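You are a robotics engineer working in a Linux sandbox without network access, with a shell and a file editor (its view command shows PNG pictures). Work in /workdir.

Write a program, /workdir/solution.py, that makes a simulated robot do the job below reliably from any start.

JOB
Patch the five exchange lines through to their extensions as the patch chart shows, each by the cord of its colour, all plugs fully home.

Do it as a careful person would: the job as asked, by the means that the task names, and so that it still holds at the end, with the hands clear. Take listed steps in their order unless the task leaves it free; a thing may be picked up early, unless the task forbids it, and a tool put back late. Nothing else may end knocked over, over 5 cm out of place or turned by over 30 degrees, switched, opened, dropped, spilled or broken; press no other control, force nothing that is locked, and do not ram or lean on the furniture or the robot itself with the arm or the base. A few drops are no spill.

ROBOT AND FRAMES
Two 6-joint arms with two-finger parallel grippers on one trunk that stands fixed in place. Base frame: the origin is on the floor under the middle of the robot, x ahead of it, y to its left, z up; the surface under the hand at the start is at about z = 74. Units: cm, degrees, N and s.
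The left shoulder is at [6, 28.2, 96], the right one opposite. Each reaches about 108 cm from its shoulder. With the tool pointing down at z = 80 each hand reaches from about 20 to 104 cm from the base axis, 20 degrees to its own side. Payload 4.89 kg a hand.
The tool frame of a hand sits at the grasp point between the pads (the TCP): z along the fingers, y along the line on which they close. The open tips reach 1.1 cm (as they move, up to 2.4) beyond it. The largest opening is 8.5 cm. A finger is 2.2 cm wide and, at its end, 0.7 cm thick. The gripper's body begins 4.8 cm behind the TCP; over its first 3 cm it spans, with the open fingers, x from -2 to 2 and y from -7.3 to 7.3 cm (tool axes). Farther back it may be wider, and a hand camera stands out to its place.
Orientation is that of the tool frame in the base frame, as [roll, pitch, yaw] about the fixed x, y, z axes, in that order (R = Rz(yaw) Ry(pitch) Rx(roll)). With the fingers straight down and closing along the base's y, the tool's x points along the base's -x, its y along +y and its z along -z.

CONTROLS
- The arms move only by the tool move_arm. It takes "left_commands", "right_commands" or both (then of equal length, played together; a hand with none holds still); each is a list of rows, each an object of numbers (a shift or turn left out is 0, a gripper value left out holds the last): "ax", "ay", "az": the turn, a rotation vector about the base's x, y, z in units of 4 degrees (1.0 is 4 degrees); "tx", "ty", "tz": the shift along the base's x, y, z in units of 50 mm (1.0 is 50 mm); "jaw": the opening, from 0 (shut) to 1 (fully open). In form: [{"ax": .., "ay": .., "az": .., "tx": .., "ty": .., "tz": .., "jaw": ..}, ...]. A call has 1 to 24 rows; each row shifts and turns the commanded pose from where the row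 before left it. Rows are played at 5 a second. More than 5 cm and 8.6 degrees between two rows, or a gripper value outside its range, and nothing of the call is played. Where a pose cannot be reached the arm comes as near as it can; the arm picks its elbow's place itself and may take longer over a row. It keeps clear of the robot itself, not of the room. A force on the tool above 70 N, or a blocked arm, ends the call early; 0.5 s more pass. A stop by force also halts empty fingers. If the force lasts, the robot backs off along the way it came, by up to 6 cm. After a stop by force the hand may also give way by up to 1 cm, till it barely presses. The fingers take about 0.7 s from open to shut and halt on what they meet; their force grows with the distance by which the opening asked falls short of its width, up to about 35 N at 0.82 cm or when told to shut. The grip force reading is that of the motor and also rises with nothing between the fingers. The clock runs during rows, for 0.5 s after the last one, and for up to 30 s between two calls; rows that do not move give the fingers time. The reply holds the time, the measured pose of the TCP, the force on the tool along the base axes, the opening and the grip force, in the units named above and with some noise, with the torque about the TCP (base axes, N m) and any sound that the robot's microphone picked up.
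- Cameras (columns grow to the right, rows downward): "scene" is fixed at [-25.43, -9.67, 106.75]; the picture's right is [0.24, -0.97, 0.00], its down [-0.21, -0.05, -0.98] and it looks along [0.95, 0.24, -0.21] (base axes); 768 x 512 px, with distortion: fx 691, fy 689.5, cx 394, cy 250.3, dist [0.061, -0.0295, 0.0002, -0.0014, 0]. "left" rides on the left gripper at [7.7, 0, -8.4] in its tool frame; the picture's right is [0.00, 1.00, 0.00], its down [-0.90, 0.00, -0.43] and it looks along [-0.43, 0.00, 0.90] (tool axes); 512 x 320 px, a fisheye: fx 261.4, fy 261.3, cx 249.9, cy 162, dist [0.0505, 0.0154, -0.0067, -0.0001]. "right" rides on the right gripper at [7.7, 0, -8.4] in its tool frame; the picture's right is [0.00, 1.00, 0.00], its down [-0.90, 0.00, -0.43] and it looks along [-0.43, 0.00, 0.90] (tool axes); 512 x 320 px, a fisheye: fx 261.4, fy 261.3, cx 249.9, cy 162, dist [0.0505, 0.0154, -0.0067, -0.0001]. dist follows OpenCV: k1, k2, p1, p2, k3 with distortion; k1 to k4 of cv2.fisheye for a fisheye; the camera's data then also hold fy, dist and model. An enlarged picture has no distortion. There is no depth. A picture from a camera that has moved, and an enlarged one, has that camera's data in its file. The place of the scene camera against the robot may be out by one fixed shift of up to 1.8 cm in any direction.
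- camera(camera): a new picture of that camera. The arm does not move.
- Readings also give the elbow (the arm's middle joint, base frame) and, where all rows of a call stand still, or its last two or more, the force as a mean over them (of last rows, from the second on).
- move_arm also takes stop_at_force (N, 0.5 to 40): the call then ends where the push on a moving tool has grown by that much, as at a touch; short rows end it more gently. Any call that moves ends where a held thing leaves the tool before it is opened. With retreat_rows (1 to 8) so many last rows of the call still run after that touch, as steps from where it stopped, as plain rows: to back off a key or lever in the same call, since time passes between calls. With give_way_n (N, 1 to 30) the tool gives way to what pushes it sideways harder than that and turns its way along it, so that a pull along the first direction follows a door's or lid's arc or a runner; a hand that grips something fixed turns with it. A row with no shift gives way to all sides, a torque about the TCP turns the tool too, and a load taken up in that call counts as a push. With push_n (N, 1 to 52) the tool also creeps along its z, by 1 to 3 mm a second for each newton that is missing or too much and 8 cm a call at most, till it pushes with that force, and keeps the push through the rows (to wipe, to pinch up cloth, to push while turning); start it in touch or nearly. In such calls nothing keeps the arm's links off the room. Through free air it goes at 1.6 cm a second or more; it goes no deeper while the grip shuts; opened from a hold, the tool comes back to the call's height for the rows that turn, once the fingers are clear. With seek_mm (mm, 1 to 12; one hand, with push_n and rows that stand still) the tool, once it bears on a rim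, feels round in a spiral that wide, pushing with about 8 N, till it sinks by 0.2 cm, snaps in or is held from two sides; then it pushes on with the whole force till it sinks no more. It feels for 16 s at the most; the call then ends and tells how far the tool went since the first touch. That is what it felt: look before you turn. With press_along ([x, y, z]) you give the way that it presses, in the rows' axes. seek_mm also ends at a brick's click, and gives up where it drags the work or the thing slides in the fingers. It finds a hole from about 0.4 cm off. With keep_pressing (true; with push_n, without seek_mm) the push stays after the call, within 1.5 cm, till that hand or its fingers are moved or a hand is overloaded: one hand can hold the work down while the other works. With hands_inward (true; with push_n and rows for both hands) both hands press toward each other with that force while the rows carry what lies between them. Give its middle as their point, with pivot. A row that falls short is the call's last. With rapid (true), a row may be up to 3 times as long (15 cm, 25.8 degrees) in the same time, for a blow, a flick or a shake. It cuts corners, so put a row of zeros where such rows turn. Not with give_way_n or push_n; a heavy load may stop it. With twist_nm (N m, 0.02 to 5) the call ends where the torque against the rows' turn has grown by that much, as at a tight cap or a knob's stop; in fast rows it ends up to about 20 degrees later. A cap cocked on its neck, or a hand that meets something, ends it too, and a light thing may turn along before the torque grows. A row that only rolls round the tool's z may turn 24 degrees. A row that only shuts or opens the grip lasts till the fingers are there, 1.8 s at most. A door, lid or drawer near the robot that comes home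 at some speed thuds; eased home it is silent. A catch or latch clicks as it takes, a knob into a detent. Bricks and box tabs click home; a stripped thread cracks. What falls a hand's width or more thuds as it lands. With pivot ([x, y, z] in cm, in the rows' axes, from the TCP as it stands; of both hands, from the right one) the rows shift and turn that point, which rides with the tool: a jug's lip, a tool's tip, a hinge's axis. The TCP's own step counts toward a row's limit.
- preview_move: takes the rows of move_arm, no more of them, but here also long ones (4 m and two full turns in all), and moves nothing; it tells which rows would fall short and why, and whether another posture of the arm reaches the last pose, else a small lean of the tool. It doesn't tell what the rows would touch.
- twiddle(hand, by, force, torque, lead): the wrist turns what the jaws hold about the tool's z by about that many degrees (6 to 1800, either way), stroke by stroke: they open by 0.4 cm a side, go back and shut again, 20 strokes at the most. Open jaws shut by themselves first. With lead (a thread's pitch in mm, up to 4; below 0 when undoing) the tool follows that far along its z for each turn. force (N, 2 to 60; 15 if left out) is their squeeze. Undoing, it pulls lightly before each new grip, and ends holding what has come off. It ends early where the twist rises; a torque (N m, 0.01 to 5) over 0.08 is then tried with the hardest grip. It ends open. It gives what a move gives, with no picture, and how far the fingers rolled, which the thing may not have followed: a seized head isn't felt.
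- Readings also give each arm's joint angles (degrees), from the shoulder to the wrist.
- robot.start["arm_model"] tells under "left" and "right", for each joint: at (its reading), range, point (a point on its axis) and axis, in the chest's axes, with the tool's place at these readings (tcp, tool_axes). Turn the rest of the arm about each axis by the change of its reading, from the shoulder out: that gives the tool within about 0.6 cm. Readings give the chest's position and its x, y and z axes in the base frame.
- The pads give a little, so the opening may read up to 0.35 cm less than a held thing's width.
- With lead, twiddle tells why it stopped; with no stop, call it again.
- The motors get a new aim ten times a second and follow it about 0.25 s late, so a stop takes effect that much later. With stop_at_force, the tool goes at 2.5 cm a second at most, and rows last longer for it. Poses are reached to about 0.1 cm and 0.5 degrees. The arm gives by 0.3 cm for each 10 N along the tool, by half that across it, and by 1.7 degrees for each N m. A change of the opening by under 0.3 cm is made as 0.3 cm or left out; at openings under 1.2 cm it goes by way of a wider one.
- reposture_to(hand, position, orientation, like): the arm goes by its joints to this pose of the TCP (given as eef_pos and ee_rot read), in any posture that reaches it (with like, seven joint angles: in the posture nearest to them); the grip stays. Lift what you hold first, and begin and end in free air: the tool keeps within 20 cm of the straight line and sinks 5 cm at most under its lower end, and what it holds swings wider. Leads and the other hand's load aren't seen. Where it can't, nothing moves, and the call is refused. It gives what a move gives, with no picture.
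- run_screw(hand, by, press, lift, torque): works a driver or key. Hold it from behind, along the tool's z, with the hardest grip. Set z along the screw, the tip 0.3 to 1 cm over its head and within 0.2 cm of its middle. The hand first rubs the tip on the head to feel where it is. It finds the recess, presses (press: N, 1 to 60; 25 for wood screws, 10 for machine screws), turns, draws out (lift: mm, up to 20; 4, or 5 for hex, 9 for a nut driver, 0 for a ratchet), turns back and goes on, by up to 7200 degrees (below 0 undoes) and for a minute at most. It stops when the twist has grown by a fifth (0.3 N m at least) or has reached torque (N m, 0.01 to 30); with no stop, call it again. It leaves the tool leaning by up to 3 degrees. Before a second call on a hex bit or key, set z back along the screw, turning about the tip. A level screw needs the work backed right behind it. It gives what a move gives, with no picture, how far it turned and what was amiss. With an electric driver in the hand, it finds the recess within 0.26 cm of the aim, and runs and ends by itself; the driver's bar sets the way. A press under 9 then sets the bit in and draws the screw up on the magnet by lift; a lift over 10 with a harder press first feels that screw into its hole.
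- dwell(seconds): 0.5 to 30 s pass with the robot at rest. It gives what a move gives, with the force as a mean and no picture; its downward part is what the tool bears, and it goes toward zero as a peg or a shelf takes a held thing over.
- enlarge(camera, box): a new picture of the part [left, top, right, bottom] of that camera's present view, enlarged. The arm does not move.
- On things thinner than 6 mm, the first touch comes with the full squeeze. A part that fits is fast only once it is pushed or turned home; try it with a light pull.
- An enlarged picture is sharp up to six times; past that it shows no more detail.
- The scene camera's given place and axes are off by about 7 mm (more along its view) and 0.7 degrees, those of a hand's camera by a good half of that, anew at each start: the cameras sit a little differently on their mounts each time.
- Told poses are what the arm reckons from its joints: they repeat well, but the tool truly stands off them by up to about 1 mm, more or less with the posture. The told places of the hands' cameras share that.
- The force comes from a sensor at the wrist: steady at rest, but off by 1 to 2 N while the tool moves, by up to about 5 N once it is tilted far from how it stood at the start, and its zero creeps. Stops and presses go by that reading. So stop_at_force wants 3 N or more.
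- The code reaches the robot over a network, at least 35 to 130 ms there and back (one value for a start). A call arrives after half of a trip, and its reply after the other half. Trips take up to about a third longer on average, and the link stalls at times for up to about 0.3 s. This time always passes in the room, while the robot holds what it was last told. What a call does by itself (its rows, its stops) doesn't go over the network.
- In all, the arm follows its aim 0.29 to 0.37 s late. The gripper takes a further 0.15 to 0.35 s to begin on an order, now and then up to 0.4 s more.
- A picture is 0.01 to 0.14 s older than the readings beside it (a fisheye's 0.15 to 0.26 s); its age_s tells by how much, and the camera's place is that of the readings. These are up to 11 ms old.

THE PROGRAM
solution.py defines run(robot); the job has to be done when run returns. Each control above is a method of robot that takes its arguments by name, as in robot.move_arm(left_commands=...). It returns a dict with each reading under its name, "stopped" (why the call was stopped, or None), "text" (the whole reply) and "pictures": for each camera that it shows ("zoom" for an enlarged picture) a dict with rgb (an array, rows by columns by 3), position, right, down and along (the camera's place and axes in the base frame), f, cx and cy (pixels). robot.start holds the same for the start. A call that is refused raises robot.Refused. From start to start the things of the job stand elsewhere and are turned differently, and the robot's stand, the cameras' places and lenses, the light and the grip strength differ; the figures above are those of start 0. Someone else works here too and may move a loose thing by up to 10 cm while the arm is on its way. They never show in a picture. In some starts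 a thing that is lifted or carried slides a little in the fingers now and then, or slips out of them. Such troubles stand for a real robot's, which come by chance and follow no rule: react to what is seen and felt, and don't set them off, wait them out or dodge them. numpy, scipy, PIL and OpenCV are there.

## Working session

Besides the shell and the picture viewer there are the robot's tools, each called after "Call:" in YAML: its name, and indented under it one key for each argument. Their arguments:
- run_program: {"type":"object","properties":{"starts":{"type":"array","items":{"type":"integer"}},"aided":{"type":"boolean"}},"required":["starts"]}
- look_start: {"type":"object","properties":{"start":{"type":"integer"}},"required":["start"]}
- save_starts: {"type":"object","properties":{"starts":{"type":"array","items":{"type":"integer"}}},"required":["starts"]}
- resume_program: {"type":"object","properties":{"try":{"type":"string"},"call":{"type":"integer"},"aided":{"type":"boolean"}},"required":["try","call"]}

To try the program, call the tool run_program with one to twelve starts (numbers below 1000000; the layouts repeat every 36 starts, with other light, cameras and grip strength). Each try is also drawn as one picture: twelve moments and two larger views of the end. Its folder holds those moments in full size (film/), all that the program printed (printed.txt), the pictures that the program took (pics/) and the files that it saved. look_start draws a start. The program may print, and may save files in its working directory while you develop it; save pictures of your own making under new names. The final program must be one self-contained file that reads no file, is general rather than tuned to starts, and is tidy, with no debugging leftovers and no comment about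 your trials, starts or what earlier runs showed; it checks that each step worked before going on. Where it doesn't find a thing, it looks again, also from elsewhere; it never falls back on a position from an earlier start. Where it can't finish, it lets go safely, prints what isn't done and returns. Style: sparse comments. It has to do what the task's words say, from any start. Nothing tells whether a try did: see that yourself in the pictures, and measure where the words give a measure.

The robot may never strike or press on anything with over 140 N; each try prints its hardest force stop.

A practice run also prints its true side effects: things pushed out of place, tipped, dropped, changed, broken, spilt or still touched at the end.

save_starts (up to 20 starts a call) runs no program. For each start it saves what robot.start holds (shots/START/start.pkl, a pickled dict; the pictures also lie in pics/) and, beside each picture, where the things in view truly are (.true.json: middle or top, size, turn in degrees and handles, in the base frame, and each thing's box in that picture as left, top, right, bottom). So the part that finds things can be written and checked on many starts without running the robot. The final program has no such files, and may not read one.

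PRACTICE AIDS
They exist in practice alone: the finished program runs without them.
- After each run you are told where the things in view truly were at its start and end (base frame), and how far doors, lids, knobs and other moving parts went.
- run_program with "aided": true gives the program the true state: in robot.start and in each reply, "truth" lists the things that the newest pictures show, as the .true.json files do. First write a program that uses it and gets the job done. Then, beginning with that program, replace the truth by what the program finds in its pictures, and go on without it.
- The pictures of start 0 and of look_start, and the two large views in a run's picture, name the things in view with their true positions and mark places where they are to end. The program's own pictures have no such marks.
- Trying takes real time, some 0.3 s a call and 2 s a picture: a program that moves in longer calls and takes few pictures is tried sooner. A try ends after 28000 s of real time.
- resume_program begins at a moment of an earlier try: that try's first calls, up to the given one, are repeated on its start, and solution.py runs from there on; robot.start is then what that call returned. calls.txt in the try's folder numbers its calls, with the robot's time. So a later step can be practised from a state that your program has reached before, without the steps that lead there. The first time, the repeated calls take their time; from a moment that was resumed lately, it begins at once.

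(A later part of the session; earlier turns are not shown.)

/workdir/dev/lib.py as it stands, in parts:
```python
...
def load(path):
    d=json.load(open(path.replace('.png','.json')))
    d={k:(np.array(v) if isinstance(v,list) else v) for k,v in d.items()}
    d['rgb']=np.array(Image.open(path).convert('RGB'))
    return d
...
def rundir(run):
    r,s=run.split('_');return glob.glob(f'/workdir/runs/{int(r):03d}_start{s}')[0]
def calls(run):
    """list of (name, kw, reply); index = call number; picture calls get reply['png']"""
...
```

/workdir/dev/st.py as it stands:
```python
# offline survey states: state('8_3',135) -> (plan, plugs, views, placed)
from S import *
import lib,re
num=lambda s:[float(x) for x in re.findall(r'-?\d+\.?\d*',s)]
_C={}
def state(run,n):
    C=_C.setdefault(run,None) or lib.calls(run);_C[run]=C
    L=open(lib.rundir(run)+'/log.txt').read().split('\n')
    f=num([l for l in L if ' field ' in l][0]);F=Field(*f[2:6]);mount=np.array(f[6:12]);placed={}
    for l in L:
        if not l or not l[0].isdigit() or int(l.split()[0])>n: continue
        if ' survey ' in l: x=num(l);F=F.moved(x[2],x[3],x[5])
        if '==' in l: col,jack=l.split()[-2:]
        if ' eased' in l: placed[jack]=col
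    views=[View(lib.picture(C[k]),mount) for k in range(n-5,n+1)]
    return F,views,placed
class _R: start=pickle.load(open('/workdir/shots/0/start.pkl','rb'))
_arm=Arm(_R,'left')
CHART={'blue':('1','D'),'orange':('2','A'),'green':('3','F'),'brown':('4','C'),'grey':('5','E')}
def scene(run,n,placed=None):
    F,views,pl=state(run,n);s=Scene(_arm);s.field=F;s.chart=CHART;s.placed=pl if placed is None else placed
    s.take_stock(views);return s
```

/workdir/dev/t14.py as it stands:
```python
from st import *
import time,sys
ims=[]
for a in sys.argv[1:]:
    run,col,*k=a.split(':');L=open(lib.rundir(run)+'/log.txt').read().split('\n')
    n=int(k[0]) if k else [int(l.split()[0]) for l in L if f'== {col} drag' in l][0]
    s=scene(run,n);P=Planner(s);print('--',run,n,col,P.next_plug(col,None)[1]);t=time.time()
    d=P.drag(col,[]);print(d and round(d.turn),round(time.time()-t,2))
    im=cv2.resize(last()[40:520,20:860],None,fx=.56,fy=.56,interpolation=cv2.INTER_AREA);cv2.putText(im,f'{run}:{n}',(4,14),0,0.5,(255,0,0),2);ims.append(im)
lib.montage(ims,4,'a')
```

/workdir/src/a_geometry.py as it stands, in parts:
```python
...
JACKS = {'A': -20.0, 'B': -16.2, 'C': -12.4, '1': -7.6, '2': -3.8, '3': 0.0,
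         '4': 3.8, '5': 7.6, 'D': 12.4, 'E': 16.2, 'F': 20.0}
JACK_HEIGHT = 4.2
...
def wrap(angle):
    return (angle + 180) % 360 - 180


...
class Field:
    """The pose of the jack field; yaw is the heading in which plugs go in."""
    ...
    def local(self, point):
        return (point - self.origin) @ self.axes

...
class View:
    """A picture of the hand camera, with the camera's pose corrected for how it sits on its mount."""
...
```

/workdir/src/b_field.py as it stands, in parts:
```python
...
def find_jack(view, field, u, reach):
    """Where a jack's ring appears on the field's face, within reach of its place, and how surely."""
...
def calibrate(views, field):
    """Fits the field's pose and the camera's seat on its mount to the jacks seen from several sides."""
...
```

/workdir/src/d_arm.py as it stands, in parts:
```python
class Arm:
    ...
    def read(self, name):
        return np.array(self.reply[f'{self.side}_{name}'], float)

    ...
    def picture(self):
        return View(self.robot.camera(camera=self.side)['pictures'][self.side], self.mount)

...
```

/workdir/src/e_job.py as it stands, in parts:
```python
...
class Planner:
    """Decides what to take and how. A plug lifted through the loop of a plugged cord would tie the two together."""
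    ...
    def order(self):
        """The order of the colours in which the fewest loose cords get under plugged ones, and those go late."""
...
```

```bash
cd /workdir && cat src/c_plugs.py src/d_arm.py dev/suffix.py dev/S.py dev/lib.py
```

```text
@dataclass
class Plug:
    colour: str
    centre: np.ndarray
    yaw: float
    score: float = 0.0

    def point(self, a, b=0.0):
        return plug_points(self.centre, self.yaw, a, b)


def plug_points(centre, yaw, a, b):
    """Points a along and b to the left of a level plug; all arguments broadcast."""
    cos, sin = np.cos(np.radians(yaw)), np.sin(np.radians(yaw))
    return centre + np.stack(np.broadcast_arrays(a * cos - b * sin, a * sin + b * cos, 0.0), -1)


def plug_radius(a):
    return np.interp(a, [BOOT_END, BOOT - 0.01, BOOT, SHOULDER, SHOULDER + 0.01, TIP],
                     [0.28, BOOT_RADIUS, BARREL_RADIUS, BARREL_RADIUS, 0.32, 0.32])


def materials(rgb):
    """How much each pixel looks like each cord's colour, a black boot or a brass collar; the table is white."""
    r, g, b = np.moveaxis(rgb, -1, 0)
    light = (r + g + b) / 3 + 0.02
    red, yellow = (r - g) / light, (g - b) / light
    warm, vivid = ramp(red - 0.7 * np.maximum(yellow, 0), 0.06, 0.18), ramp(r + red, 1.35, 1.6)
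    return {'brown': warm * (1 - vivid), 'orange': warm * vivid,
            'blue': ramp((b - np.maximum(r, g)) / light, 0.15, 0.4),
            'green': ramp((g - np.maximum(r, b)) / light, 0.12, 0.4),
            'grey': ramp(np.ptp(rgb, axis=-1) / light, 0.25, 0.12) * ramp(light, 0.4, 0.55),
            'boot': ramp(rgb.max(-1), 0.55, 0.38),
            'brass': ramp(yellow - 0.8 * abs(red), 0.04, 0.18) * ramp(red, -0.1, 0)}


class Plan:
    """The table from above, at the height of a lying plug's axis."""

    def __init__(self, views, field, box, step, white=None):
        self.field, self.step, self.corner = field, step, np.array([box[0], box[2]])
        self.u, self.v = grid(*box, step)
        self.points = field.world(self.u, self.v, BARREL_RADIUS)
        self.white, tiles = white, [view.sample(self.points) for view in views]
        self.blocked = (abs(self.u) < FIELD_HALF + 0.3) & (self.v < 0.3)
        rgb = self.balance(tiles)
        self.seen = np.isfinite(rgb[..., 0])
        self.rgb = np.nan_to_num(rgb, nan=1.0)
        self.layers = {name: layer * ~self.blocked for name, layer in materials(self.rgb).items()}
        tint = (self.rgb[..., 2] - self.rgb[..., 0]) / (self.rgb.mean(-1) + 0.02)
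        near_blue = ndimage.maximum_filter(self.layers['blue'], 1 + 2 * round(0.25 / step)) > 0.2
        plain = (self.layers['grey'] > 0.95) & ~near_blue
        tint = self.blur(tint * plain, 0.13) / (self.blur(plain, 0.13) + 0.1)
        self.layers['slate'] = ramp(tint, 0.018, 0.038)
        self.layers['strand'] = sum(self.layers[name] for name in TONES if name != 'grey')

    def balance(self, tiles):
        """Joins the tiles, and scales them so that the bare table is white."""
        joined = tiles[0]
        for tile in tiles[1:]:
            shared = np.isfinite(joined + tile).all(-1)
            if shared.sum() > 500:
                tile = tile * np.median(joined[shared].sum(-1) / (tile[shared].sum(-1) + 1))
            joined = np.where(np.isfinite(joined), joined, tile)
        table = np.isfinite(joined[..., 0]) & ~self.blocked
        if self.white is None:
            table &= (abs(self.u) < FIELD_HALF) & (self.v < 30)
            self.white = np.median(joined[table], 0)
        joined = joined / self.white
        light = joined.mean(-1)
        table &= (np.ptp(joined, axis=-1) < 0.1 * light) & (light > 0.5)
        return np.float32(joined / (np.median(light[table]) if table.any() else 1))

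    def blur(self, layer, sigma):
        return cv2.GaussianBlur(np.float32(layer), (0, 0), sigma / self.step)

    def at(self, layer, points):
        cells = (self.field.local(points)[..., :2] - self.corner) / self.step
        layer = self.layers[layer] if isinstance(layer, str) else np.float32(layer)
        return ndimage.map_coordinates(layer, [cells[..., 1], cells[..., 0]], order=1)

    def plug_score(self, colour, centre, yaw):
        """How well plugs at these poses explain the picture, from 0 to 1."""
        def mean(layer, a, b):
            a, b = (x.ravel() for x in np.meshgrid(a, b))
            points = plug_points(centre[..., None, :], np.asarray(yaw)[..., None], a, b)
            return self.at(layer, points).mean(-1)

        along, across = np.linspace(BOOT + 0.15, COLLAR - 0.15, 8), [-0.55, -0.25, 0.25, 0.55]
        barrel = mean(colour, along, across)
        if colour == 'grey':
            barrel = barrel * (0.6 + 0.4 * mean('slate', along, across))
        else:
            barrel = barrel + 0.3 * (mean('strand', along, across) - barrel) - 0.4 * mean(colour, along, [-0.9, 0.9])
        along = np.linspace(BOOT_END + 0.15, BOOT - 0.15, 4)
        boot = mean('boot', along, [-0.22, 0, 0.22]) - mean('boot', along, [-0.9, 0.9])
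        across = [-0.5, -0.25, 0, 0.25, 0.5]
        collar = mean('brass', [0.93, 1.05], across) - mean('brass', [0.4, 1.7], across)
        return np.maximum(barrel, 0) * (0.15 + 0.5 * boot + 0.35 * collar)

    def refine(self, plug):
        def pose(change):
            return plug.point(*change[:2]), plug.yaw + 10 * change[2]

        change, least = descend(lambda change: -self.plug_score(plug.colour, *pose(change)), [0.15, 0.15, 0.3])
        return Plug(plug.colour, *pose(change), -least)

    def spots(self, layer):
        contrast = self.blur(self.layers[layer], 0.25) - self.blur(self.layers[layer], 0.9)
        tops = (contrast == ndimage.maximum_filter(contrast, int(0.7 / self.step))) & (contrast > 0.1)
        return self.points[tops][np.argsort(-contrast[tops])[:60]]

    def find_plugs(self):
        """The plugs in view, found from their boots and collars."""
        yaws = np.arange(0.0, 360, 6)
        centres = np.concatenate([plug_points(self.spots(layer)[:, None], yaws, -a, 0)
                                  for layer, a in (('boot', -3.4), ('brass', 1.0))])
        found = []
        for colour in TONES:
            scores = self.plug_score(colour, centres, yaws)
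            for row in np.argsort(-scores.max(1))[:8]:
                column = scores[row].argmax()
                if scores[row, column] > 0.2:
                    found.append(self.refine(Plug(colour, centres[row, column], yaws[column])))
        plugs = []
        for plug in sorted(found, key=lambda plug: 0.25 * (plug.colour == 'grey') - plug.score):
            taken = any(length(plug.point(a) - other.point(a)) < 0.8 for other in plugs for a in (-3.4, -1, 1))
            if plug.score > (0.45 if plug.colour == 'grey' else 0.3) and not taken:
                plugs.append(plug)
        return plugs

    def plug_mask(self, plug, margin):
        offset = self.points - plug.centre
        a, b = offset @ heading(plug.yaw), offset @ heading(plug.yaw + 90)
        radius = np.maximum(plug_radius(a - margin), plug_radius(a + margin))
        return (abs(a) < TIP + margin) & (abs(b) < radius + margin)

    def clutter(self, plugs, own=None):
        """Where anything lies on the table, but for one plug and the start of its cord."""
        taken = np.maximum.reduce([self.layers[name] for name in ('strand', 'slate', 'boot')]) > 0.5
        for plug in plugs:
            taken |= self.plug_mask(plug, 0.05)
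        if own is not None:
            foreign = sum(self.layers[name] for name in TONES if name not in ('grey', own.colour))
            foreign = ndimage.binary_opening(foreign > 0.7, iterations=max(1, round(0.12 / self.step)))
            taken &= ~self.plug_mask(own, 0.22) | foreign
        return np.float32(taken)

    def area(self, mask, centre, yaw, back, front, half):
        """How many square cm of a mask lie in a rectangle along a heading."""
        a, b = (x.ravel() for x in grid(back, front, -half, half, 0.15))
        points = plug_points(centre[..., None, :], np.asarray(yaw)[..., None], a, b)
        return self.at(mask, points).mean(-1) * (front - back) * 2 * half

    def depth_in(self, mask):
        """How far each place is inside a mask; negative outside it."""
        inside, outside = (cv2.distanceTransform(np.uint8(part), cv2.DIST_L2, 5) for part in (mask, ~mask))
        return np.clip((inside - outside) * self.step, -20, 20)

    def room(self):
        """How far each place is from the table's edge and from anything bigger than a plug."""
        light = self.rgb.mean(-1)
        bare = (np.ptp(self.rgb, axis=-1) < 0.15 * light) & (light > 0.5) & (light < 1.2) & self.seen & ~self.blocked
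        labels, _ = ndimage.label(self.depth_in(self.depth_in(bare) > -2) > 2)
        table = labels == 1 + np.argmax(np.bincount(labels.ravel(), minlength=2)[1:])
        return self.depth_in(table)

    def cover(self, spans):
        """How deep each place lies within the loops that hang between pairs of jacks."""
        loops = np.zeros(self.u.shape, bool)
        for left, right in spans:
            half = (right - left) / 2
            root, bend = HOME - BOOT_END, np.sqrt(max((0.455 * CORD_LENGTH) ** 2 - half ** 2, 1))
            straight = bend * max(0.9 - 0.09 * half, 0)
            out = np.maximum(self.v - root - straight, 0) / (bend - straight)
            loops |= np.hypot((self.u - left - half) / (half + 0.5), out) < 1
        return self.depth_in(loops)

    def cord(self, colour):
        return self.layers['slate' if colour == 'grey' else colour]

    def strands(self, colour, clutter):
        """Points on a cord, its heading there, and how much else lies where fingers would come down on it."""
        others = sum(self.layers[name] for name in TONES if name not in ('grey', colour))
        ridge = self.blur(self.cord(colour) - others, 0.15)
        tops = (ridge == ndimage.maximum_filter(ridge, int(0.9 / self.step))) & (ridge > 0.4)
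        points, yaws = self.points[tops], np.arange(0.0, 180, 7.5)
        fit = self.at(ridge, plug_points(points[:, None, None], yaws[:, None], np.linspace(-1.4, 1.4, 15), 0)).mean(-1)
        good = fit.max(1, initial=0) > 0.4
        points, yaws = points[good], yaws[fit[good].argmax(1)]
        beside = sum(self.area(clutter, plug_points(points, yaws, 0, b), yaws, -1.3, 1.3, 0.75) for b in (-1.3, 1.3))
        return points, yaws, beside


def along_cord(plug, spots, yaws):
    """How far from a plug each of some points of its cord is, going along the cord."""
    points, yaws = np.vstack([plug.point(BOOT_END), spots]), np.r_[plug.yaw, yaws]
    hops = points - points[:, None]
    spans, askew = length(hops) + 1e-6, np.sin(np.radians(bearing(hops) - yaws[:, None])) ** 2
    costs, before = dijkstra(spans * (1 + 0.2 * spans + 8 * (askew + askew.T)), indices=0, return_predecessors=True)
    arcs = np.zeros(len(points))
    for index in np.argsort(costs)[1:]:
        arcs[index] = arcs[before[index]] + spans[before[index], index]
    return arcs[1:]


def towed(plugs, slack, start, end):
    """Where plugs come to lie, and their yaw, when their cord is drawn along. Two of them keep its U open."""
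    middle = centre = np.mean([plug.centre for plug in plugs], 0)
    for t in np.linspace(0, 1, 40):
        hand = start + t * (end - start)
        centre = hand + (centre - hand) * np.minimum(1, slack / (length(centre - hand) + 1e-9))[..., None]
    yaw = bearing(centre - end)
    offsets = [(plug.centre - middle) * max(1, 3.7 / (length(plug.centre - middle) + 0.01)) for plug in plugs]
    return [plug_points(centre, yaw - bearing(middle - start), *offset[:2]) for offset in offsets], yaw


@dataclass
class Hold:
    """How a plug sits in the fingers: its middle in the tool's frame, and how far its tip is raised."""
    centre: np.ndarray
    pitch: float = 0.0

    def point(self, a, above=0.0, aside=0.0):
        cos, sin = np.cos(np.radians(self.pitch)), np.sin(np.radians(self.pitch))
        return self.centre + np.stack(np.broadcast_arrays(above * sin - a * cos, aside, -a * sin - above * cos), -1)


def mark_edges(view, white, point):
    """Shifts along a plug, and for each how well the edges of its boot and of its collar show there.

    The function point(a, above, aside) gives places on the plug as it is expected to lie.
    """
    shift, aside = grid(-1.8, 1.8, -0.16, 0.16, 0.02)
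    edges = []
    for layer, sign, place, radius, width in (('boot', -1, BOOT, BOOT_RADIUS, 15), ('brass', 1, COLLAR, 0.7, 10)):
        rgb = np.nan_to_num(view.sample(point(place + shift, radius, aside)) / white, nan=1)
        step = sign * np.r_[-np.ones(width), 0, np.ones(width)] / width
        edges.append(ndimage.correlate1d(materials(rgb)[layer].mean(0), step, mode='nearest'))
    return shift[0], *edges


def measure_hold(view, white, position, axes, hold):
    """The hold that best agrees with the former one and with where the boot and the collar now appear."""
    eye = (view.position - position) @ axes
    shifts, *edges = mark_edges(view, white, lambda *place: position + hold.point(*place) @ axes.T)
    log('marks', [(round(shifts[edge.argmax()], 2), round(float(edge.max()), 2)) for edge in edges])  #DEV
    if min(edge.max() for edge in edges) < 0.35:
        raise Trouble('the plug is not seen in the fingers')
    marks = [(place, radius, hold.point(place + shifts[edge.argmax()], radius) - eye)
             for edge, place, radius in zip(edges, (BOOT, COLLAR), (BOOT_RADIUS, BARREL_RADIUS))]

    def changed(change):
        return Hold(hold.centre + [change[0], 0, change[1]], hold.pitch + change[2])

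    def errors(change):
        misses = [np.cross(changed(change).point(place, radius) - eye, ray)[1] / np.linalg.norm(ray)
                  for place, radius, ray in marks]
        return np.r_[np.array(misses) / 0.03, change / [0.4, 0.15, 3.0]]

    return changed(least_squares(errors, np.zeros(3)).x)


def measure_gap(view, white, field, u):
    """How far the plug in a jack stands out from home, and whether its boot shows there at all."""
    expected = 1.3
    shifts, boot, collar = mark_edges(
        view, white, lambda a, above, aside: field.world(u + aside, HOME + expected - a, JACK_HEIGHT + above))
    best = np.argmax(boot + collar)
    log('gapmark', round(expected - shifts[best], 2), round(float(boot[best]), 2), round(float(collar[best]), 2))  #DEV
    return expected - shifts[best], boot[best] > 0.4


class Arm:
    """One arm, steered by the position of its grasp point and by the yaw and lean of its hand."""

    def __init__(self, robot, side):
        self.robot, self.side, self.reply = robot, side, robot.start
        self.yaw, self.lean, self.mount = 0.0, 0.0, np.zeros(6)
        self.yaw, self.lean = self.attitude()
        self.shoulder = np.add(robot.start['chest position'], robot.start['arm_model'][side]['point'][1])
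        self.heard = ''

    def read(self, name):
        return np.array(self.reply[f'{self.side}_{name}'], float)

    @property
    def position(self):
        return self.read('eef_pos')

    @property
    def axes(self):
        return Rotation.from_euler('xyz', self.read('ee_rot'), degrees=True).as_matrix()

    @property
    def opening(self):
        return float(self.read('gripper_width'))

    @property
    def force(self):
        return self.read('wrist_force')

    def attitude(self):
        _, y, z = self.axes.T
        yaw = self.yaw + wrap(np.degrees(np.arctan2(-y[0], y[1])) - self.yaw)
        return yaw, np.degrees(np.arctan2(z @ heading(yaw), -z[2]))

    def strain(self, point, yaw):
        """How far the wrist is turned from the middle of its range with the hand there."""
        return yaw - bearing(point - self.shoulder)

    def reachable(self, point, yaw):
        """The nearest yaw to which the hand can turn there."""
        strain = self.strain(point, yaw)
        return yaw - strain + np.clip(strain, -WRIST_RANGE, WRIST_RANGE)

    def play(self, rows, **options):
        """True if all the rows were played."""
        for first in range(0, len(rows), 24):
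            self.reply = self.robot.move_arm(**{f'{self.side}_commands': rows[first:first + 24]}, **options)
            self.heard += self.reply['text']
            if self.reply['stopped']:
                self.yaw, self.lean = self.attitude()
                return False
        return True

    def move(self, position, yaw=None, lean=None, opening=None, guard=None, step=4.5, rest=2):
        """Goes straight to a pose; False if a force, over the guard if one is given, stopped it."""
        start = np.array(self.attitude())
        end = np.array([self.yaw if yaw is None else yaw, self.lean if lean is None else lean], float)
        skew = Rotation.from_matrix(self.axes @ tool_axes(*start).T).as_rotvec(degrees=True)
        shift = position - self.position
        turn = np.linalg.norm(end - start) + np.linalg.norm(skew)
        count = int(max(1, np.ceil(np.linalg.norm(shift) / step), np.ceil(turn / 8)))
        poses = [Rotation.from_rotvec(skew * (1 - t), degrees=True)
                 * Rotation.from_matrix(tool_axes(*(start + t * (end - start)))) for t in np.linspace(0, 1, count + 1)]
        rows = []
        for before, after in zip(poses, poses[1:]):
            values = np.r_[shift / count / 5, (after * before.inv()).as_rotvec(degrees=True) / 4]
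            rows.append(dict(zip(('tx', 'ty', 'tz', 'ax', 'ay', 'az'), values.tolist())))
        if opening is not None:
            rows[0]['jaw'] = opening / FULL_OPENING
        self.yaw, self.lean = end
        return self.play(rows + [{'tx': 0.0}] * rest, **({'stop_at_force': guard} if guard else {}))

    def settle(self, position, tolerance):
        """Takes out what a move has left of an error."""
        for _ in range(3):
            if np.linalg.norm(position - self.position) > tolerance:
                self.move(position)

    def grip(self, opening):
        self.play([{'jaw': opening / FULL_OPENING}] + [{'tx': 0.0}] * 2)

    def rise(self, z, **options):
        return self.position[2] > z - 0.5 or self.move(np.r_[self.position[:2], z], **options)

    def aim(self, eye, yaw, lean):
        """Takes the camera to a place, with the fingers open wide and out of its way."""
        goal = eye - tool_axes(yaw, lean) @ CAMERA_MOUNT
        if not self.move(goal, yaw, lean, FULL_OPENING, rest=3):
            raise Trouble('the arm was stopped on its way')

    def picture(self):
        return View(self.robot.camera(camera=self.side)['pictures'][self.side], self.mount)

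    def zoom(self, column, row, half):
        column, row = np.clip(column, half, 512 - half), np.clip(row, half, 320 - half)
        box = [int(column - half), int(row - half), int(column + half), int(row + half)]
        return View(self.robot.enlarge(camera=self.side, box=box)['pictures']['zoom'], self.mount)

    def zoom_at(self, point, half):
        x, y, z = ((point - self.position) @ self.axes - CAMERA_MOUNT) @ CAMERA_AXES - self.mount[:3]
        radius = np.hypot(x, y) + 1e-9
        angle = np.arctan2(radius, z)
        scale = 261 * angle * (1 + 0.05 * angle ** 2) / radius
        return self.zoom(250 + x * scale, 162 + y * scale, half)


import pickle, traceback
np.set_printoptions(precision=2, suppress=True, linewidth=200)
_S = {'truth': [], 'n': 0, 'clock': 0, 'k': 0, 'rec': []}
def log(*a):
    with open('log.txt', 'a') as f: print('%d %.0f' % (_S['n'], _S['clock']), *a, file=f)
def keep(tag, plan, plugs=(), extra=None, line=None):
    im = np.clip(plan.rgb*150, 0, 255).astype(np.uint8)
    if extra is not None: im = np.clip(im*(1-.4*extra[..., None])+extra[..., None]*np.array([100, 0, 100]), 0, 255).astype(np.uint8)
    px = lambda P: tuple(((plan.field.local(P)[:2]-plan.corner)/plan.step).round().astype(int).tolist())
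    for p in plugs:
        cv2.arrowedLine(im, px(p.point(BOOT)), px(p.point(TIP)), (255, 0, 0), 1, cv2.LINE_AA)
        cv2.putText(im, '%s%.2f' % (p.colour[:2] if p.colour != 'grey' else 'gy', p.score), px(p.point(TIP+.5)), 0, .5, (0, 0, 0), 1, cv2.LINE_AA)
    if line is not None: cv2.arrowedLine(im, px(line[0]), px(line[1]), (255, 255, 0), 2, cv2.LINE_AA, tipLength=.05)
    _S['im'] = im
    if not _S.get('quiet'): cv2.imwrite('k%04d_%s.jpg' % (_S['n'], tag), im[..., ::-1])
def truth_hold(tag, arm, hold):
    P = [t for t in _S['truth'] or [] if t['name'] == 'jack plug']
    c = arm.position+arm.axes@hold.centre
    if not P: return log('hold', tag, hold.centre, round(hold.pitch, 1))
    t = min(P, key=lambda t: np.linalg.norm(t['centre']-c))
    log('hold', tag, hold.centre, round(hold.pitch, 1), 'true', (t['centre']-arm.position)@arm.axes, t['tilt'], t['foot_top_z'], round((t['yaw']-arm.attitude()[0]) % 180-90, 1))
class _Robot:
    def __init__(s, robot): s.r = robot; s.start = robot.start; s.Refused = robot.Refused
    def __getattr__(s, name):
        def call(**kw):
            res = getattr(s.r, name)(**kw)
            _S['n'] += 1; _S['clock'] = res.get('clock', _S['clock'])
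            if res.get('pictures'): _S['truth'] = res.get('truth')
            d = dict(res); d['pictures'] = {k: {a: b for a, b in p.items() if a != 'rgb'} for k, p in (res.get('pictures') or {}).items()}
            with open('calls.pkl', 'ab') as f: pickle.dump((name, kw, d), f)
            for l in res['text'].split('\n'):
                if 'heard' in l and 'snap' not in l: log('HEARD', l)
            return res
        return call
_survey = Scene.survey
def _saved_survey(self, *a):
    d = {k: v for k, v in self.__dict__.items() if k in ('top', 'labels', 'white', 'chart', 'placed')}
    d.update(field=(*self.field.origin, self.field.yaw), mount=self.arm.mount, yaw=self.arm.yaw, lean=self.arm.lean, order=_S.get('order'), n=_S['n'])
    d['top'] = self.top[2].astype(np.float16)
    with open('s%04d.pkl' % _S['n'], 'wb') as f: pickle.dump(d, f)
    return _survey(self, *a)
Scene.survey = _saved_survey
_run = run
def run(robot):
    with open('calls.pkl', 'ab') as f: pickle.dump(('start', {}, {k: v for k, v in robot.start.items() if k != 'pictures'}), f)
    try: _run(_Robot(robot))
    except Exception:
        log(traceback.format_exc()); raise
# imports the parts of the program for offline tests
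import glob
for _f in sorted(glob.glob('/workdir/src/*.py'))+['/workdir/dev/suffix.py']:
    exec(compile(open(_f).read(), _f, 'exec'))
_S['quiet']=True
def log(*a): print(*a)
def last(): return _S['im']
import numpy as np, json, cv2, glob, pickle
from PIL import Image
def load(path):
    d=json.load(open(path.replace('.png','.json')))
    d={k:(np.array(v) if isinstance(v,list) else v) for k,v in d.items()}
    d['rgb']=np.array(Image.open(path).convert('RGB'))
    return d
def project(p,P):
    Q=np.asarray(P,float)-p['position']
    x,y,z=Q@p['right'],Q@p['down'],Q@p['along']
    m=p.get('model')
    if m=='fisheye':
        r=np.hypot(x,y)+1e-12; t=np.arctan2(r,z); k=p['dist']
        s=t*(1+k[0]*t**2+k[1]*t**4+k[2]*t**6+k[3]*t**8)/r
        a,b=x*s,y*s
    else:
        a,b=x/z,y/z
        if m=='radial':
            k=p['dist'];r2=a*a+b*b;g=1+k[0]*r2+k[1]*r2**2+k[4]*r2**3
            a,b=a*g+2*k[2]*a*b+k[3]*(r2+2*a*a),b*g+k[2]*(r2+2*b*b)+2*k[3]*a*b
    return np.stack([p['cx']+p['f']*a,p['cy']+p.get('fy',p['f'])*b],-1)
def rect(p,o,u,v,ur,vr,res):
    U,V=np.meshgrid(np.arange(ur[0],ur[1],res),np.arange(vr[0],vr[1],res))
    px=project(p,o+U[...,None]*u+V[...,None]*v).astype(np.float32)
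    return cv2.remap(p['rgb'],px[...,0],px[...,1],cv2.INTER_CUBIC)
def save(im,name): Image.fromarray(np.ascontiguousarray(im)).save('/workdir/view/'+name+'.png')
def montage(ims,cols,name):
    h=max(i.shape[0] for i in ims);w=max(i.shape[1] for i in ims)
    M=np.zeros((h*((len(ims)+cols-1)//cols),w*cols,3),np.uint8)
    for k,i in enumerate(ims):
        if i.ndim==2: i=np.dstack([i]*3)
        M[k//cols*h:k//cols*h+i.shape[0],k%cols*w:k%cols*w+i.shape[1]]=i
    save(M,name)
def rundir(run):
    r,s=run.split('_');return glob.glob(f'/workdir/runs/{int(r):03d}_start{s}')[0]
def calls(run):
    """list of (name, kw, reply); index = call number; picture calls get reply['png']"""
    d=rundir(run);out=[]
    with open(d+'/calls.pkl','rb') as f:
        while True:
            try: out.append(pickle.load(f))
            except EOFError: break
    fs=sorted([f for f in glob.glob(d+'/pics/*.png') if not f.split('/')[-1].startswith('000_')],key=lambda f:int(f.split('/')[-1].split('_')[0]))
    P=[c for c in out if c[2].get('pictures')]
    for c,f in zip(P,fs[-len(P):]): c[2]['png']=f
    return out
def picture(c):
    p=dict(list(c[2]['pictures'].values())[0]);p['rgb']=np.array(Image.open(c[2]['png']).convert('RGB'));return p
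```

```bash
cd /workdir/dev && python - <<'E'
s=open('st.py').read()
s=s.replace("if '==' in l: col,jack=l.split()[-2:]","if '==' in l and l.split()[-1] not in ('drag','None'): col,jack=l.split()[-2:]")
open('st.py','w').write(s)
E
grep -E '==|TROUBLE|HEARD' ../runs/009_start6/log.txt | tr '\n' ';'; echo; grep -E '==|TROUBLE|HEARD' ../runs/009_start31/log.txt | tr '\n' ';'; echo; python t14.py 9_0:orange 9_1:orange 9_4:orange 9_5:orange 9_6:orange 9_7:orange 9_8:orange 9_9:orange 9_10:orange 9_11:orange 9_22:orange 9_31:green:210 2>&1 | grep -v option | tail -50
```

```text
26 34 == grey E;53 83 == grey 5;82 135 == blue D;110 190 == blue 1;138 237 == brown 4;168 294 == brown C;196 353 == orange drag;216 401 == orange A;245 454 == orange 2;273 510 == green F;302 558 == green drag;321 586 == green drag;341 614 == green drag;360 642 == green drag;379 670 == green drag;398 697 == green drag;417 724 == green drag;436 751 == green drag;455 778 == green drag;464 796 TROUBLE the fingers did not shut on the cord alone;513 850 == green drag;532 878 == green drag;551 908 == green drag;570 936 == green 3;
26 33 == grey E;54 83 == grey 5;83 132 == blue D;109 183 == blue 1;136 228 == orange drag;155 271 == orange A;183 321 == orange 2;210 374 == green F;236 415 == green drag;255 441 == green drag;274 468 == green drag;293 497 == green drag;312 524 == green drag;331 552 == green drag;350 578 == green drag;369 604 == green drag;378 628 HEARD heard: pop;388 636 == green 3;417 689 == brown 4;444 743 == brown C;
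-- 9_0 200 orange True
drag [ 8.  22.3] [-27.  24.] 0.63 9.4 [array([-14.71,  18.77]), array([-11.29,  25.3 ])]
-49 0.23
-- 9_1 197 orange True
drag [11.5 24.5] [-27.  28.] 0.39 26.7 [array([-12.1 ,  28.67]), array([-15.87,  22.33])]
-75 0.23
-- 9_4 209 orange True
drag [ 9.2 24.8] [-27.  26.] 0.36 8.1 [array([-15.89,  21.25]), array([-12.54,  27.82])]
-59 0.25
-- 9_5 196 orange True
drag [14.  23.4] [-25.  26.] 0.48 7.1 [array([-14.91,  21.23]), array([-12.27,  28.11])]
-64 0.4
-- 9_6 196 orange True
drag [11.4 23.8] [-33.  24.] 0.45 12.2 [array([-16.66,  25.74]), array([-17.94,  18.48])]
-76 0.24
-- 9_7 232 orange True
drag [ 8.5 22.6] [-29.  24.] 0.43 27.4 [array([-14.75,  25.86]), array([-18.05,  19.27])]
-63 0.27
-- 9_8 193 orange True
drag [10.3 23.5] [-29.  24.] 0.44 9.0 [array([-16.87,  19.28]), array([-13.89,  26.02])]
-65 0.24
-- 9_9 196 orange True
drag [13.9 24.2] [-31.  22.] 0.51 6.9 [array([-20.53,  25.45]), array([-18.64,  18.33])]
-90 0.32
-- 9_10 232 orange True
drag [ 4.8 20.8] [-17.  26.] 0.23 11.3 [array([-6.05, 25.6 ]), array([-10.87,  20.02])]
-61 0.2
-- 9_11 202 orange True
drag [ 9.4 23.7] [-25.  26.] 0.34 11.8 [array([-12.84,  27.89]), array([-16.59,  21.54])]
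-68 0.26
-- 9_22 208 orange True
drag [20.6 25. ] [-29.  24.] 0.62 10.3 [array([-14.4 ,  19.93]), array([-17.23,  26.73])]
-90 0.23
-- 9_31 210 green False
drag [19.4 20.9] [-5. 32.] 0.65 14.2 [array([ 8.08, 27.82]), array([ 3.21, 22.28])]
-53 0.27
```

View /workdir/view/a.png

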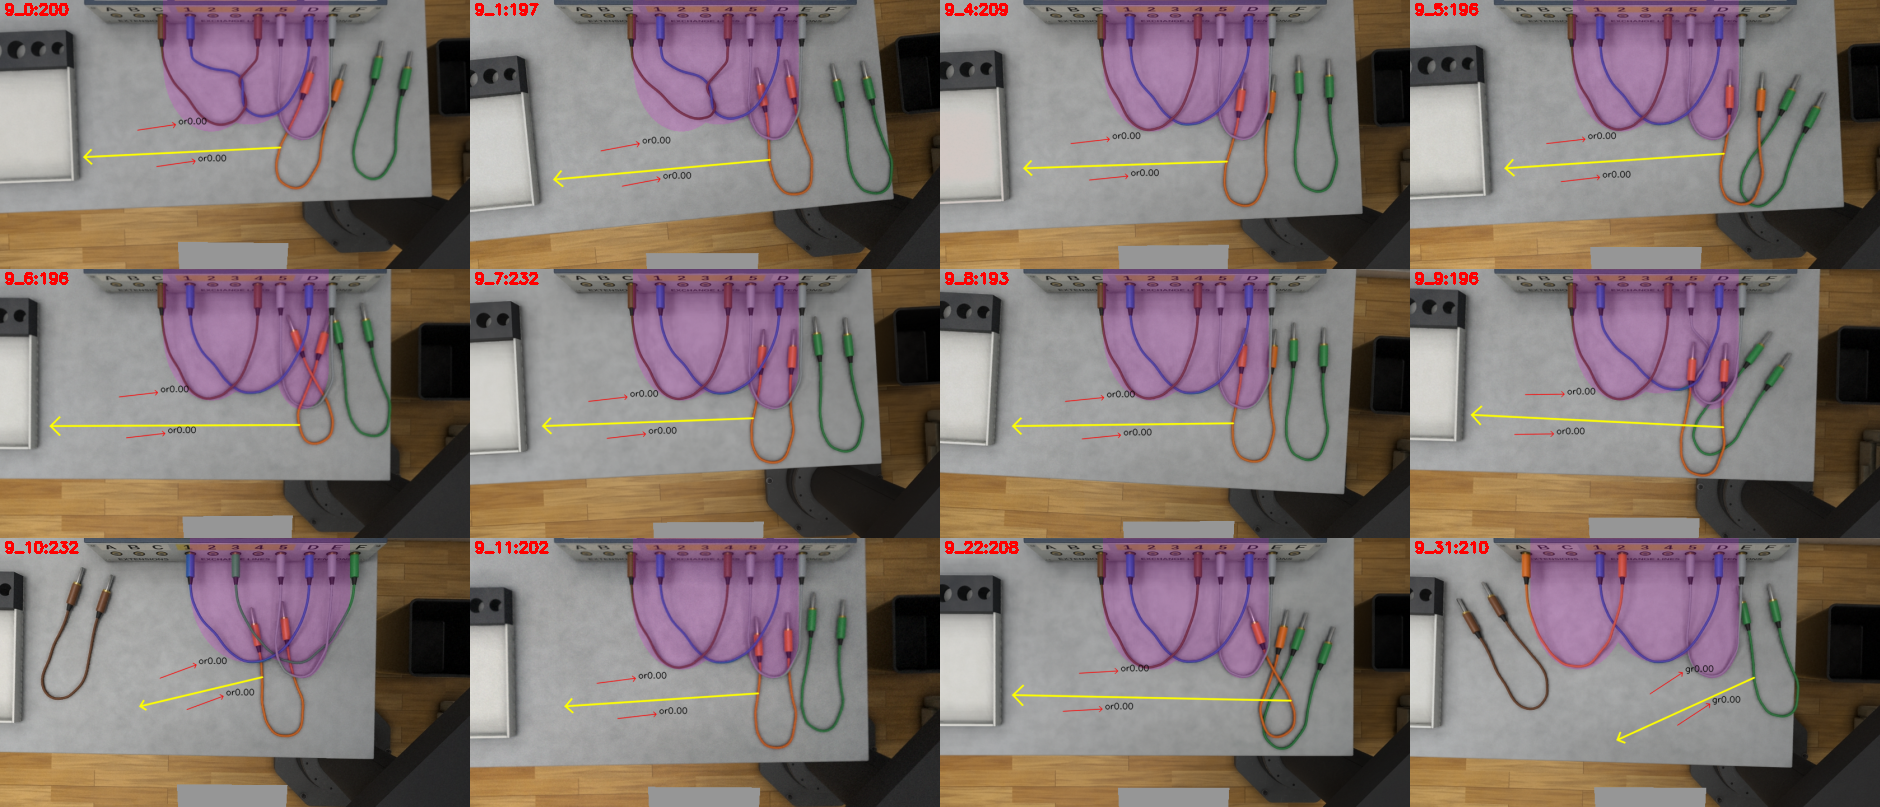

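```bash
cd /workdir/dev && cat > t15.py <<'E'
from st import *
import sys,time
def log(*a): pass
import S; S.log=log
for run in sys.argv[1:]:
    C=lib.calls(run);L=open(lib.rundir(run)+'/log.txt').read().split('\n')
    fl=[l for l in L if ' field ' in l][0];n=int(fl.split()[0]);f=num(fl)
    se=num([l for l in L if ' search ' in l][-1])
    idx=[k for k in range(n+1) if C[k][0]=='enlarge'][-6:]
    views=[View(lib.picture(C[k]),np.zeros(6)) for k in idx]
    t=time.time()
    F,m=calibrate(views,Field(se[2],se[3],se[4],wrap(se[5])))
    print(run,F.origin-f[2:5],round(F.yaw-f[5],2),F.origin[2].round(2),m-f[6:12],round(time.time()-t,1))
    n=[int(l.split()[0]) for l in L if ' survey ' in l][0]
    s=scene(run,n);print('   ',Planner(s).order(),[l.split('}')[-1] for l in L if "{'" in l][0])
    out=[]
    for l in L:
        if ' ring ' in l:
            k=int(l.split()[0]);x=num(l)
            for ll in L:
                if ll and ll[0].isdigit() and int(ll.split()[0])<=k and '==' in ll: jack=ll.split()[-1]
            last_s=[int(q.split()[0]) for q in L if ' survey ' in q and int(q.split()[0])<k][-1]
            Fk=state(run,last_s)[0]
            v=View(lib.picture(C[k]),np.array(f[6:12]))
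            p,q=find_jack(v,Fk,JACKS[jack],.6);d=Fk.local(p)-[JACKS[jack],0,JACK_HEIGHT]
            out.append('%s %.2f/%.2f %.2f'%(jack,q,x[-1],abs(d-x[2:5]).max()))
    print('   ',' | '.join(out))
E
python t15.py 9_0 9_1 9_4 9_5 9_6 9_7 9_8 9_9 9_10 9_11 9_22 9_31
```

```text
9_0 [ 0.01 -0.    0.01] -0.0 73.96 [ 0.    0.01 -0.    0.01 -0.   -0.  ] 0.5
    ('grey', 'blue', 'brown', 'orange', 'green')  ('grey', 'blue', 'brown', 'orange', 'green')
    E 0.90/0.90 0.00 | 5 0.89/0.89 0.00 | 1 0.89/0.89 0.00 | D 0.90/0.89 0.01 | 4 0.90/0.90 0.01 | C 0.90/0.90 0.01 | A 0.90/0.90 0.02 | 2 0.91/0.91 0.02 | 3 0.90/0.89 0.03 | F 0.90/0.90 0.02
9_1 [-0. -0. -0.] -0.0 73.99 [-0.    0.01  0.    0.   -0.   -0.  ] 0.5
    ('grey', 'blue', 'brown', 'orange', 'green')  ('grey', 'blue', 'brown', 'orange', 'green')
    E 0.92/0.92 0.01 | 5 0.92/0.91 0.00 | D 0.92/0.92 0.01 | 1 0.91/0.91 0.01 | 4 0.92/0.92 0.01 | C 0.91/0.92 0.01 | A 0.92/0.92 0.01 | 2 0.92/0.92 0.01 | 3 0.91/0.91 0.01 | F 0.93/0.92 0.01
9_4 [-0.    0.    0.02] -0.0 73.93 [-0.    0.02 -0.    0.01  0.   -0.  ] 0.4
    ('grey', 'blue', 'brown', 'orange', 'green')  ('grey', 'blue', 'brown', 'orange', 'green')
    E 0.88/0.89 0.01 | 5 0.89/0.90 0.00 | 1 0.87/0.88 0.00 | D 0.89/0.90 0.01 | 4 0.88/0.88 0.01 | C 0.89/0.89 0.01 | A 0.87/0.87 0.01 | 2 0.88/0.88 0.02 | 3 0.88/0.89 0.02 | F 0.90/0.90 0.01
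9_5 [ 0. -0.  0.] 0.0 73.98 [-0.    0.01  0.    0.01  0.   -0.  ] 0.4
    ('grey', 'blue', 'brown', 'orange', 'green')  ('grey', 'blue', 'brown', 'orange', 'green')
    E 0.89/0.89 0.00 | 5 0.89/0.89 0.00 | D 0.88/0.88 0.01 | 1 0.90/0.90 0.01 | 4 0.89/0.90 0.00 | C 0.91/0.90 0.01 | A 0.90/0.91 0.01 | 2 0.91/0.90 0.02 | 3 0.90/0.90 0.01 | F 0.88/0.87 0.01
9_6 [0.   0.   0.02] -0.0 73.88 [-0.01  0.03 -0.01  0.01 -0.    0.  ] 0.5
    ('grey', 'blue', 'brown', 'orange', 'green')  ('grey', 'blue', 'brown', 'orange', 'green')
    E 0.92/0.92 0.01 | 5 0.93/0.87 0.01 | D 0.92/0.92 0.01 | 1 0.92/0.92 0.01 | 4 0.91/0.91 0.01 | C 0.92/0.92 0.01 | A 0.92/0.89 0.01 | 2 0.92/0.90 0.01 | F 0.91/0.91 0.01 | 3 0.91/0.91 0.01
9_7 [ 0.   -0.    0.03] -0.0 73.67 [ 0.01  0.03 -0.01  0.03 -0.   -0.  ] 0.5
    ('grey', 'blue', 'brown', 'orange', 'green')  ('grey', 'blue', 'brown', 'orange', 'green')
    E 0.95/0.55 0.02 | 5 0.94/0.63 0.00 | D 0.94/0.57 0.01 | 1 0.94/0.63 0.01 | 4 0.94/0.58 0.02 | C 0.94/0.53 0.01 | C 0.94/0.57 0.02 | A 0.94/0.60 0.01 | 2 0.95/0.60 0.02 | 3 0.93/0.54 0.02 | 3 0.93/0.60 0.02 | F 0.95/0.56 0.02
9_8 [0.01 0.   0.01] -0.0 73.95 [ 0.    0.02 -0.    0.01 -0.01  0.  ] 0.4
    ('grey', 'blue', 'brown', 'orange', 'green')  ('grey', 'blue', 'brown', 'orange', 'green')
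    E 0.88/0.88 0.00 | 5 0.89/0.90 0.00 | D 0.90/0.90 0.01 | 1 0.87/0.87 0.01 | 4 0.89/0.89 0.01 | C 0.88/0.89 0.01 | A 0.88/0.88 0.01 | 2 0.88/0.88 0.01 | 3 0.85/0.86 0.01 | F 0.89/0.89 0.01
9_9 [-0.    0.    0.01] 0.0 73.97 [ 0.    0.01 -0.    0.01  0.   -0.  ] 0.4
    ('grey', 'blue', 'brown', 'orange', 'green')  ('grey', 'blue', 'brown', 'orange', 'green')
    E 0.92/0.92 0.00 | 5 0.91/0.92 0.01 | D 0.92/0.92 0.01 | 1 0.92/0.93 0.01 | 4 0.91/0.92 0.01 | C 0.91/0.92 0.02 | A 0.92/0.92 0.01 | 2 0.91/0.91 0.02 | 3 0.90/0.91 0.02 | F 0.92/0.92 0.01
9_10 [-0.    0.    0.02] -0.0 73.85 [-0.    0.03 -0.01  0.02 -0.   -0.  ] 0.4
    ('green', 'grey', 'blue', 'brown', 'orange')  ('green', 'grey', 'blue', 'orange', 'brown')
    3 0.89/0.90 0.01 | F 0.90/0.91 0.01 | E 0.90/0.91 0.01 | 5 0.92/0.92 0.01 | D 0.90/0.79 0.01 | 1 0.91/0.91 0.01 | A 0.90/0.90 0.01 | 2 0.90/0.90 0.01 | 4 0.90/0.90 0.02 | C 0.91/0.91 0.01
9_11 [0.   0.   0.01] -0.0 73.95 [ 0.    0.01  0.    0.02 -0.    0.  ] 0.4
    ('grey', 'blue', 'brown', 'orange', 'green')  ('grey', 'blue', 'brown', 'orange', 'green')
    E 0.91/0.91 0.01 | 5 0.91/0.91 0.00 | D 0.91/0.91 0.00 | 1 0.91/0.91 0.01 | 4 0.91/0.91 0.01 | C 0.91/0.92 0.01 | A 0.91/0.91 0.00 | 2 0.91/0.91 0.01 | 3 0.90/0.91 0.01 | F 0.90/0.91 0.01
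9_22 [0. 0. 0.] -0.0 73.93 [-0.01  0.01 -0.01  0.02  0.03 -0.  ] 0.4
    ('grey', 'blue', 'brown', 'orange', 'green')  ('grey', 'blue', 'brown', 'orange', 'green')
    E 0.89/0.88 0.00 | 5 0.88/0.88 0.01 | D 0.87/0.87 0.01 | 1 0.88/0.88 0.01 | 4 0.87/0.86 0.01 | C 0.88/0.87 0.01 | A 0.88/0.87 0.01 | 2 0.88/0.88 0.01 | 3 0.87/0.87 0.01 | F 0.88/0.88 0.00
9_31 [ 0.   -0.    0.01] 0.0 73.94 [-0.    0.02 -0.    0.02 -0.   -0.  ] 0.4
    ('grey', 'blue', 'orange', 'brown', 'green')  ('grey', 'blue', 'orange', 'green', 'brown')
    E 0.91/0.91 0.01 | 5 0.91/0.90 0.00 | D 0.91/0.91 0.01 | 1 0.90/0.90 0.01 | A 0.91/0.90 0.01 | 2 0.90/0.91 0.01 | F 0.91/0.92 0.01 | 3 0.90/0.90 0.00 | 4 0.90/0.90 0.01 | C 0.90/0.90 0.01
```

```bash
cd /workdir && grep -E 'gap' runs/009_start31/log.txt | tr '\n' ';'; echo; grep -E 'gap' runs/009_start6/log.txt | tr '\n' ';'; echo;  python - <<'E'
import json,glob
d=json.load(open(glob.glob('/workdir/shots/0/pics/*scene*.true.json')[0]))
for t in (d if isinstance(d,list) else d.get('things',d)): print({k:v for k,v in t.items() if k in('name','centre','middle','top','size')}) if t['name'] not in('jack plug',) else None
E
```

```text
474 797 gapmark boot 0.08 0.98;474 797 gapmark brass 0.04 1.0;474 797 gap A 0.0400000000000007 0.3336954116821289;475 797 gapmark boot 0.06 0.97;475 797 gapmark brass 0.08 0.99;475 797 gap C 0.060000000000001386 0.7290784120559692;477 799 gapmark boot 0.08 0.99;477 799 gapmark brass 0.02 1.0;477 799 gap 1 0.020000000000000684 0.7614861726760864;478 799 gapmark boot 0.08 1.0;478 799 gapmark brass 0.04 1.0;478 799 gap 2 0.0400000000000007 0.30869191884994507;479 799 gapmark boot 0.06 1.0;479 799 gapmark brass 0.04 1.0;479 799 gap 3 0.0400000000000007 0.7750346660614014;480 799 gapmark boot 0.02 0.96;480 799 gapmark brass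 0.06 0.99;480 799 gap 4 0.020000000000000906 0.7009657621383667;481 799 gapmark boot 0.06 1.0;481 799 gapmark brass 0.06 1.0;481 799 gap 5 0.06000000000000072 0.5969628095626831;483 801 gapmark boot 0.08 1.0;483 801 gapmark brass 0.06 1.0;483 801 gap D 0.06000000000000072 0.7640764713287354;484 801 gapmark boot 0.08 1.0;484 801 gapmark brass 0.06 0.99;484 801 gap E 0.06000000000000072 0.5376201868057251;485 801 gapmark boot -0.8 0.0;485 801 gapmark brass -0.06 0.94;485 801 gap F -0.05999999999999939 0.9224807024002075;
473 805 gapmark boot 0.1 1.0;473 805 gapmark brass 0.06 1.0;473 805 gap A 0.06000000000000072 0.332356721162796;474 805 gapmark boot 0.06 0.98;474 805 gapmark brass 0.08 1.0;474 805 gap C 0.060000000000001386 0.7238354086875916;476 808 gapmark boot 0.06 1.0;476 808 gapmark brass 0.0 1.0;476 808 gap 1 6.661338147750939e-16 0.7558646202087402;477 808 gapmark boot 0.06 1.0;477 808 gapmark brass 0.0 1.0;477 808 gap 2 6.661338147750939e-16 0.3083822429180145;478 808 gapmark boot -0.02 0.97;478 808 gapmark brass 0.02 1.0;478 808 gap 4 -0.01999999999999913 0.7379561066627502;479 808 gapmark boot 0.02 1.0;479 808 gapmark brass 0.0 0.99;479 808 gap 5 6.661338147750939e-16 0.5853315591812134;481 810 gapmark boot 0.06 1.0;481 810 gapmark brass 0.0 1.0;481 810 gap D 6.661338147750939e-16 0.7608575224876404;482 810 gapmark boot 0.02 0.99;482 810 gapmark brass 0.02 0.99;482 810 gap E 0.020000000000000684 0.5309680104255676;483 810 gapmark boot 0.48 0.99;483 810 gapmark brass 0.46 1.0;483 810 gap F 0.4600000000000011 0.5981504917144775;506 847 gapmark boot 0.02 0.99;506 847 gapmark brass 0.0 1.0;506 847 gap F 6.661338147750939e-16 0.7927884459495544;602 996 gapmark boot 0.06 1.0;602 996 gapmark brass 0.02 1.0;602 996 gap A 0.020000000000000684 0.3281182050704956;603 996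 gapmark boot -0.02 0.96;603 996 gapmark brass 0.02 1.0;603 996 gap C -0.01999999999999913 0.7416452169418335;605 999 gapmark boot 0.06 0.99;605 999 gapmark brass 0.02 1.0;605 999 gap 1 0.020000000000000684 0.7543855905532837;606 999 gapmark boot 0.08 1.0;606 999 gapmark brass 0.04 1.0;606 999 gap 2 0.0400000000000007 0.2971119284629822;607 999 gapmark boot 0.02 0.98;607 999 gapmark brass 0.02 1.0;607 999 gap 3 0.020000000000000684 0.7639645934104919;608 999 gapmark boot 0.02 0.97;608 999 gapmark brass 0.06 1.0;608 999 gap 4 0.020000000000000906 0.720891535282135;609 999 gapmark boot 0.06 1.0;609 999 gapmark brass 0.04 0.98;609 999 gap 5 0.0400000000000007 0.5849332213401794;611 1002 gapmark boot 0.06 1.0;611 1002 gapmark brass 0.0 1.0;611 1002 gap D 6.661338147750939e-16 0.7679956555366516;612 1002 gapmark boot 0.04 1.0;612 1002 gapmark brass 0.02 1.0;612 1002 gap E 0.020000000000000684 0.5362444519996643;613 1002 gapmark boot 0.02 0.98;613 1002 gapmark brass 0.02 1.0;613 1002 gap F 0.020000000000000684 0.7944611310958862;
{'name': 'patch cord', 'centre': [62.4, 27.9, 74.4]}
{'name': 'patch cord', 'centre': [55.7, 26.7, 74.4]}
{'name': 'patch cord', 'centre': [51.6, 14.6, 74.3]}
{'name': 'patch cord', 'centre': [42.5, 9.7, 74.3]}
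{'name': 'patch cord', 'centre': [34.0, -0.9, 74.3]}
{'name': 'jack field', 'centre': [70.3, -2.8, 78.4], 'size': [47.0, 11.0, 8.8]}
```

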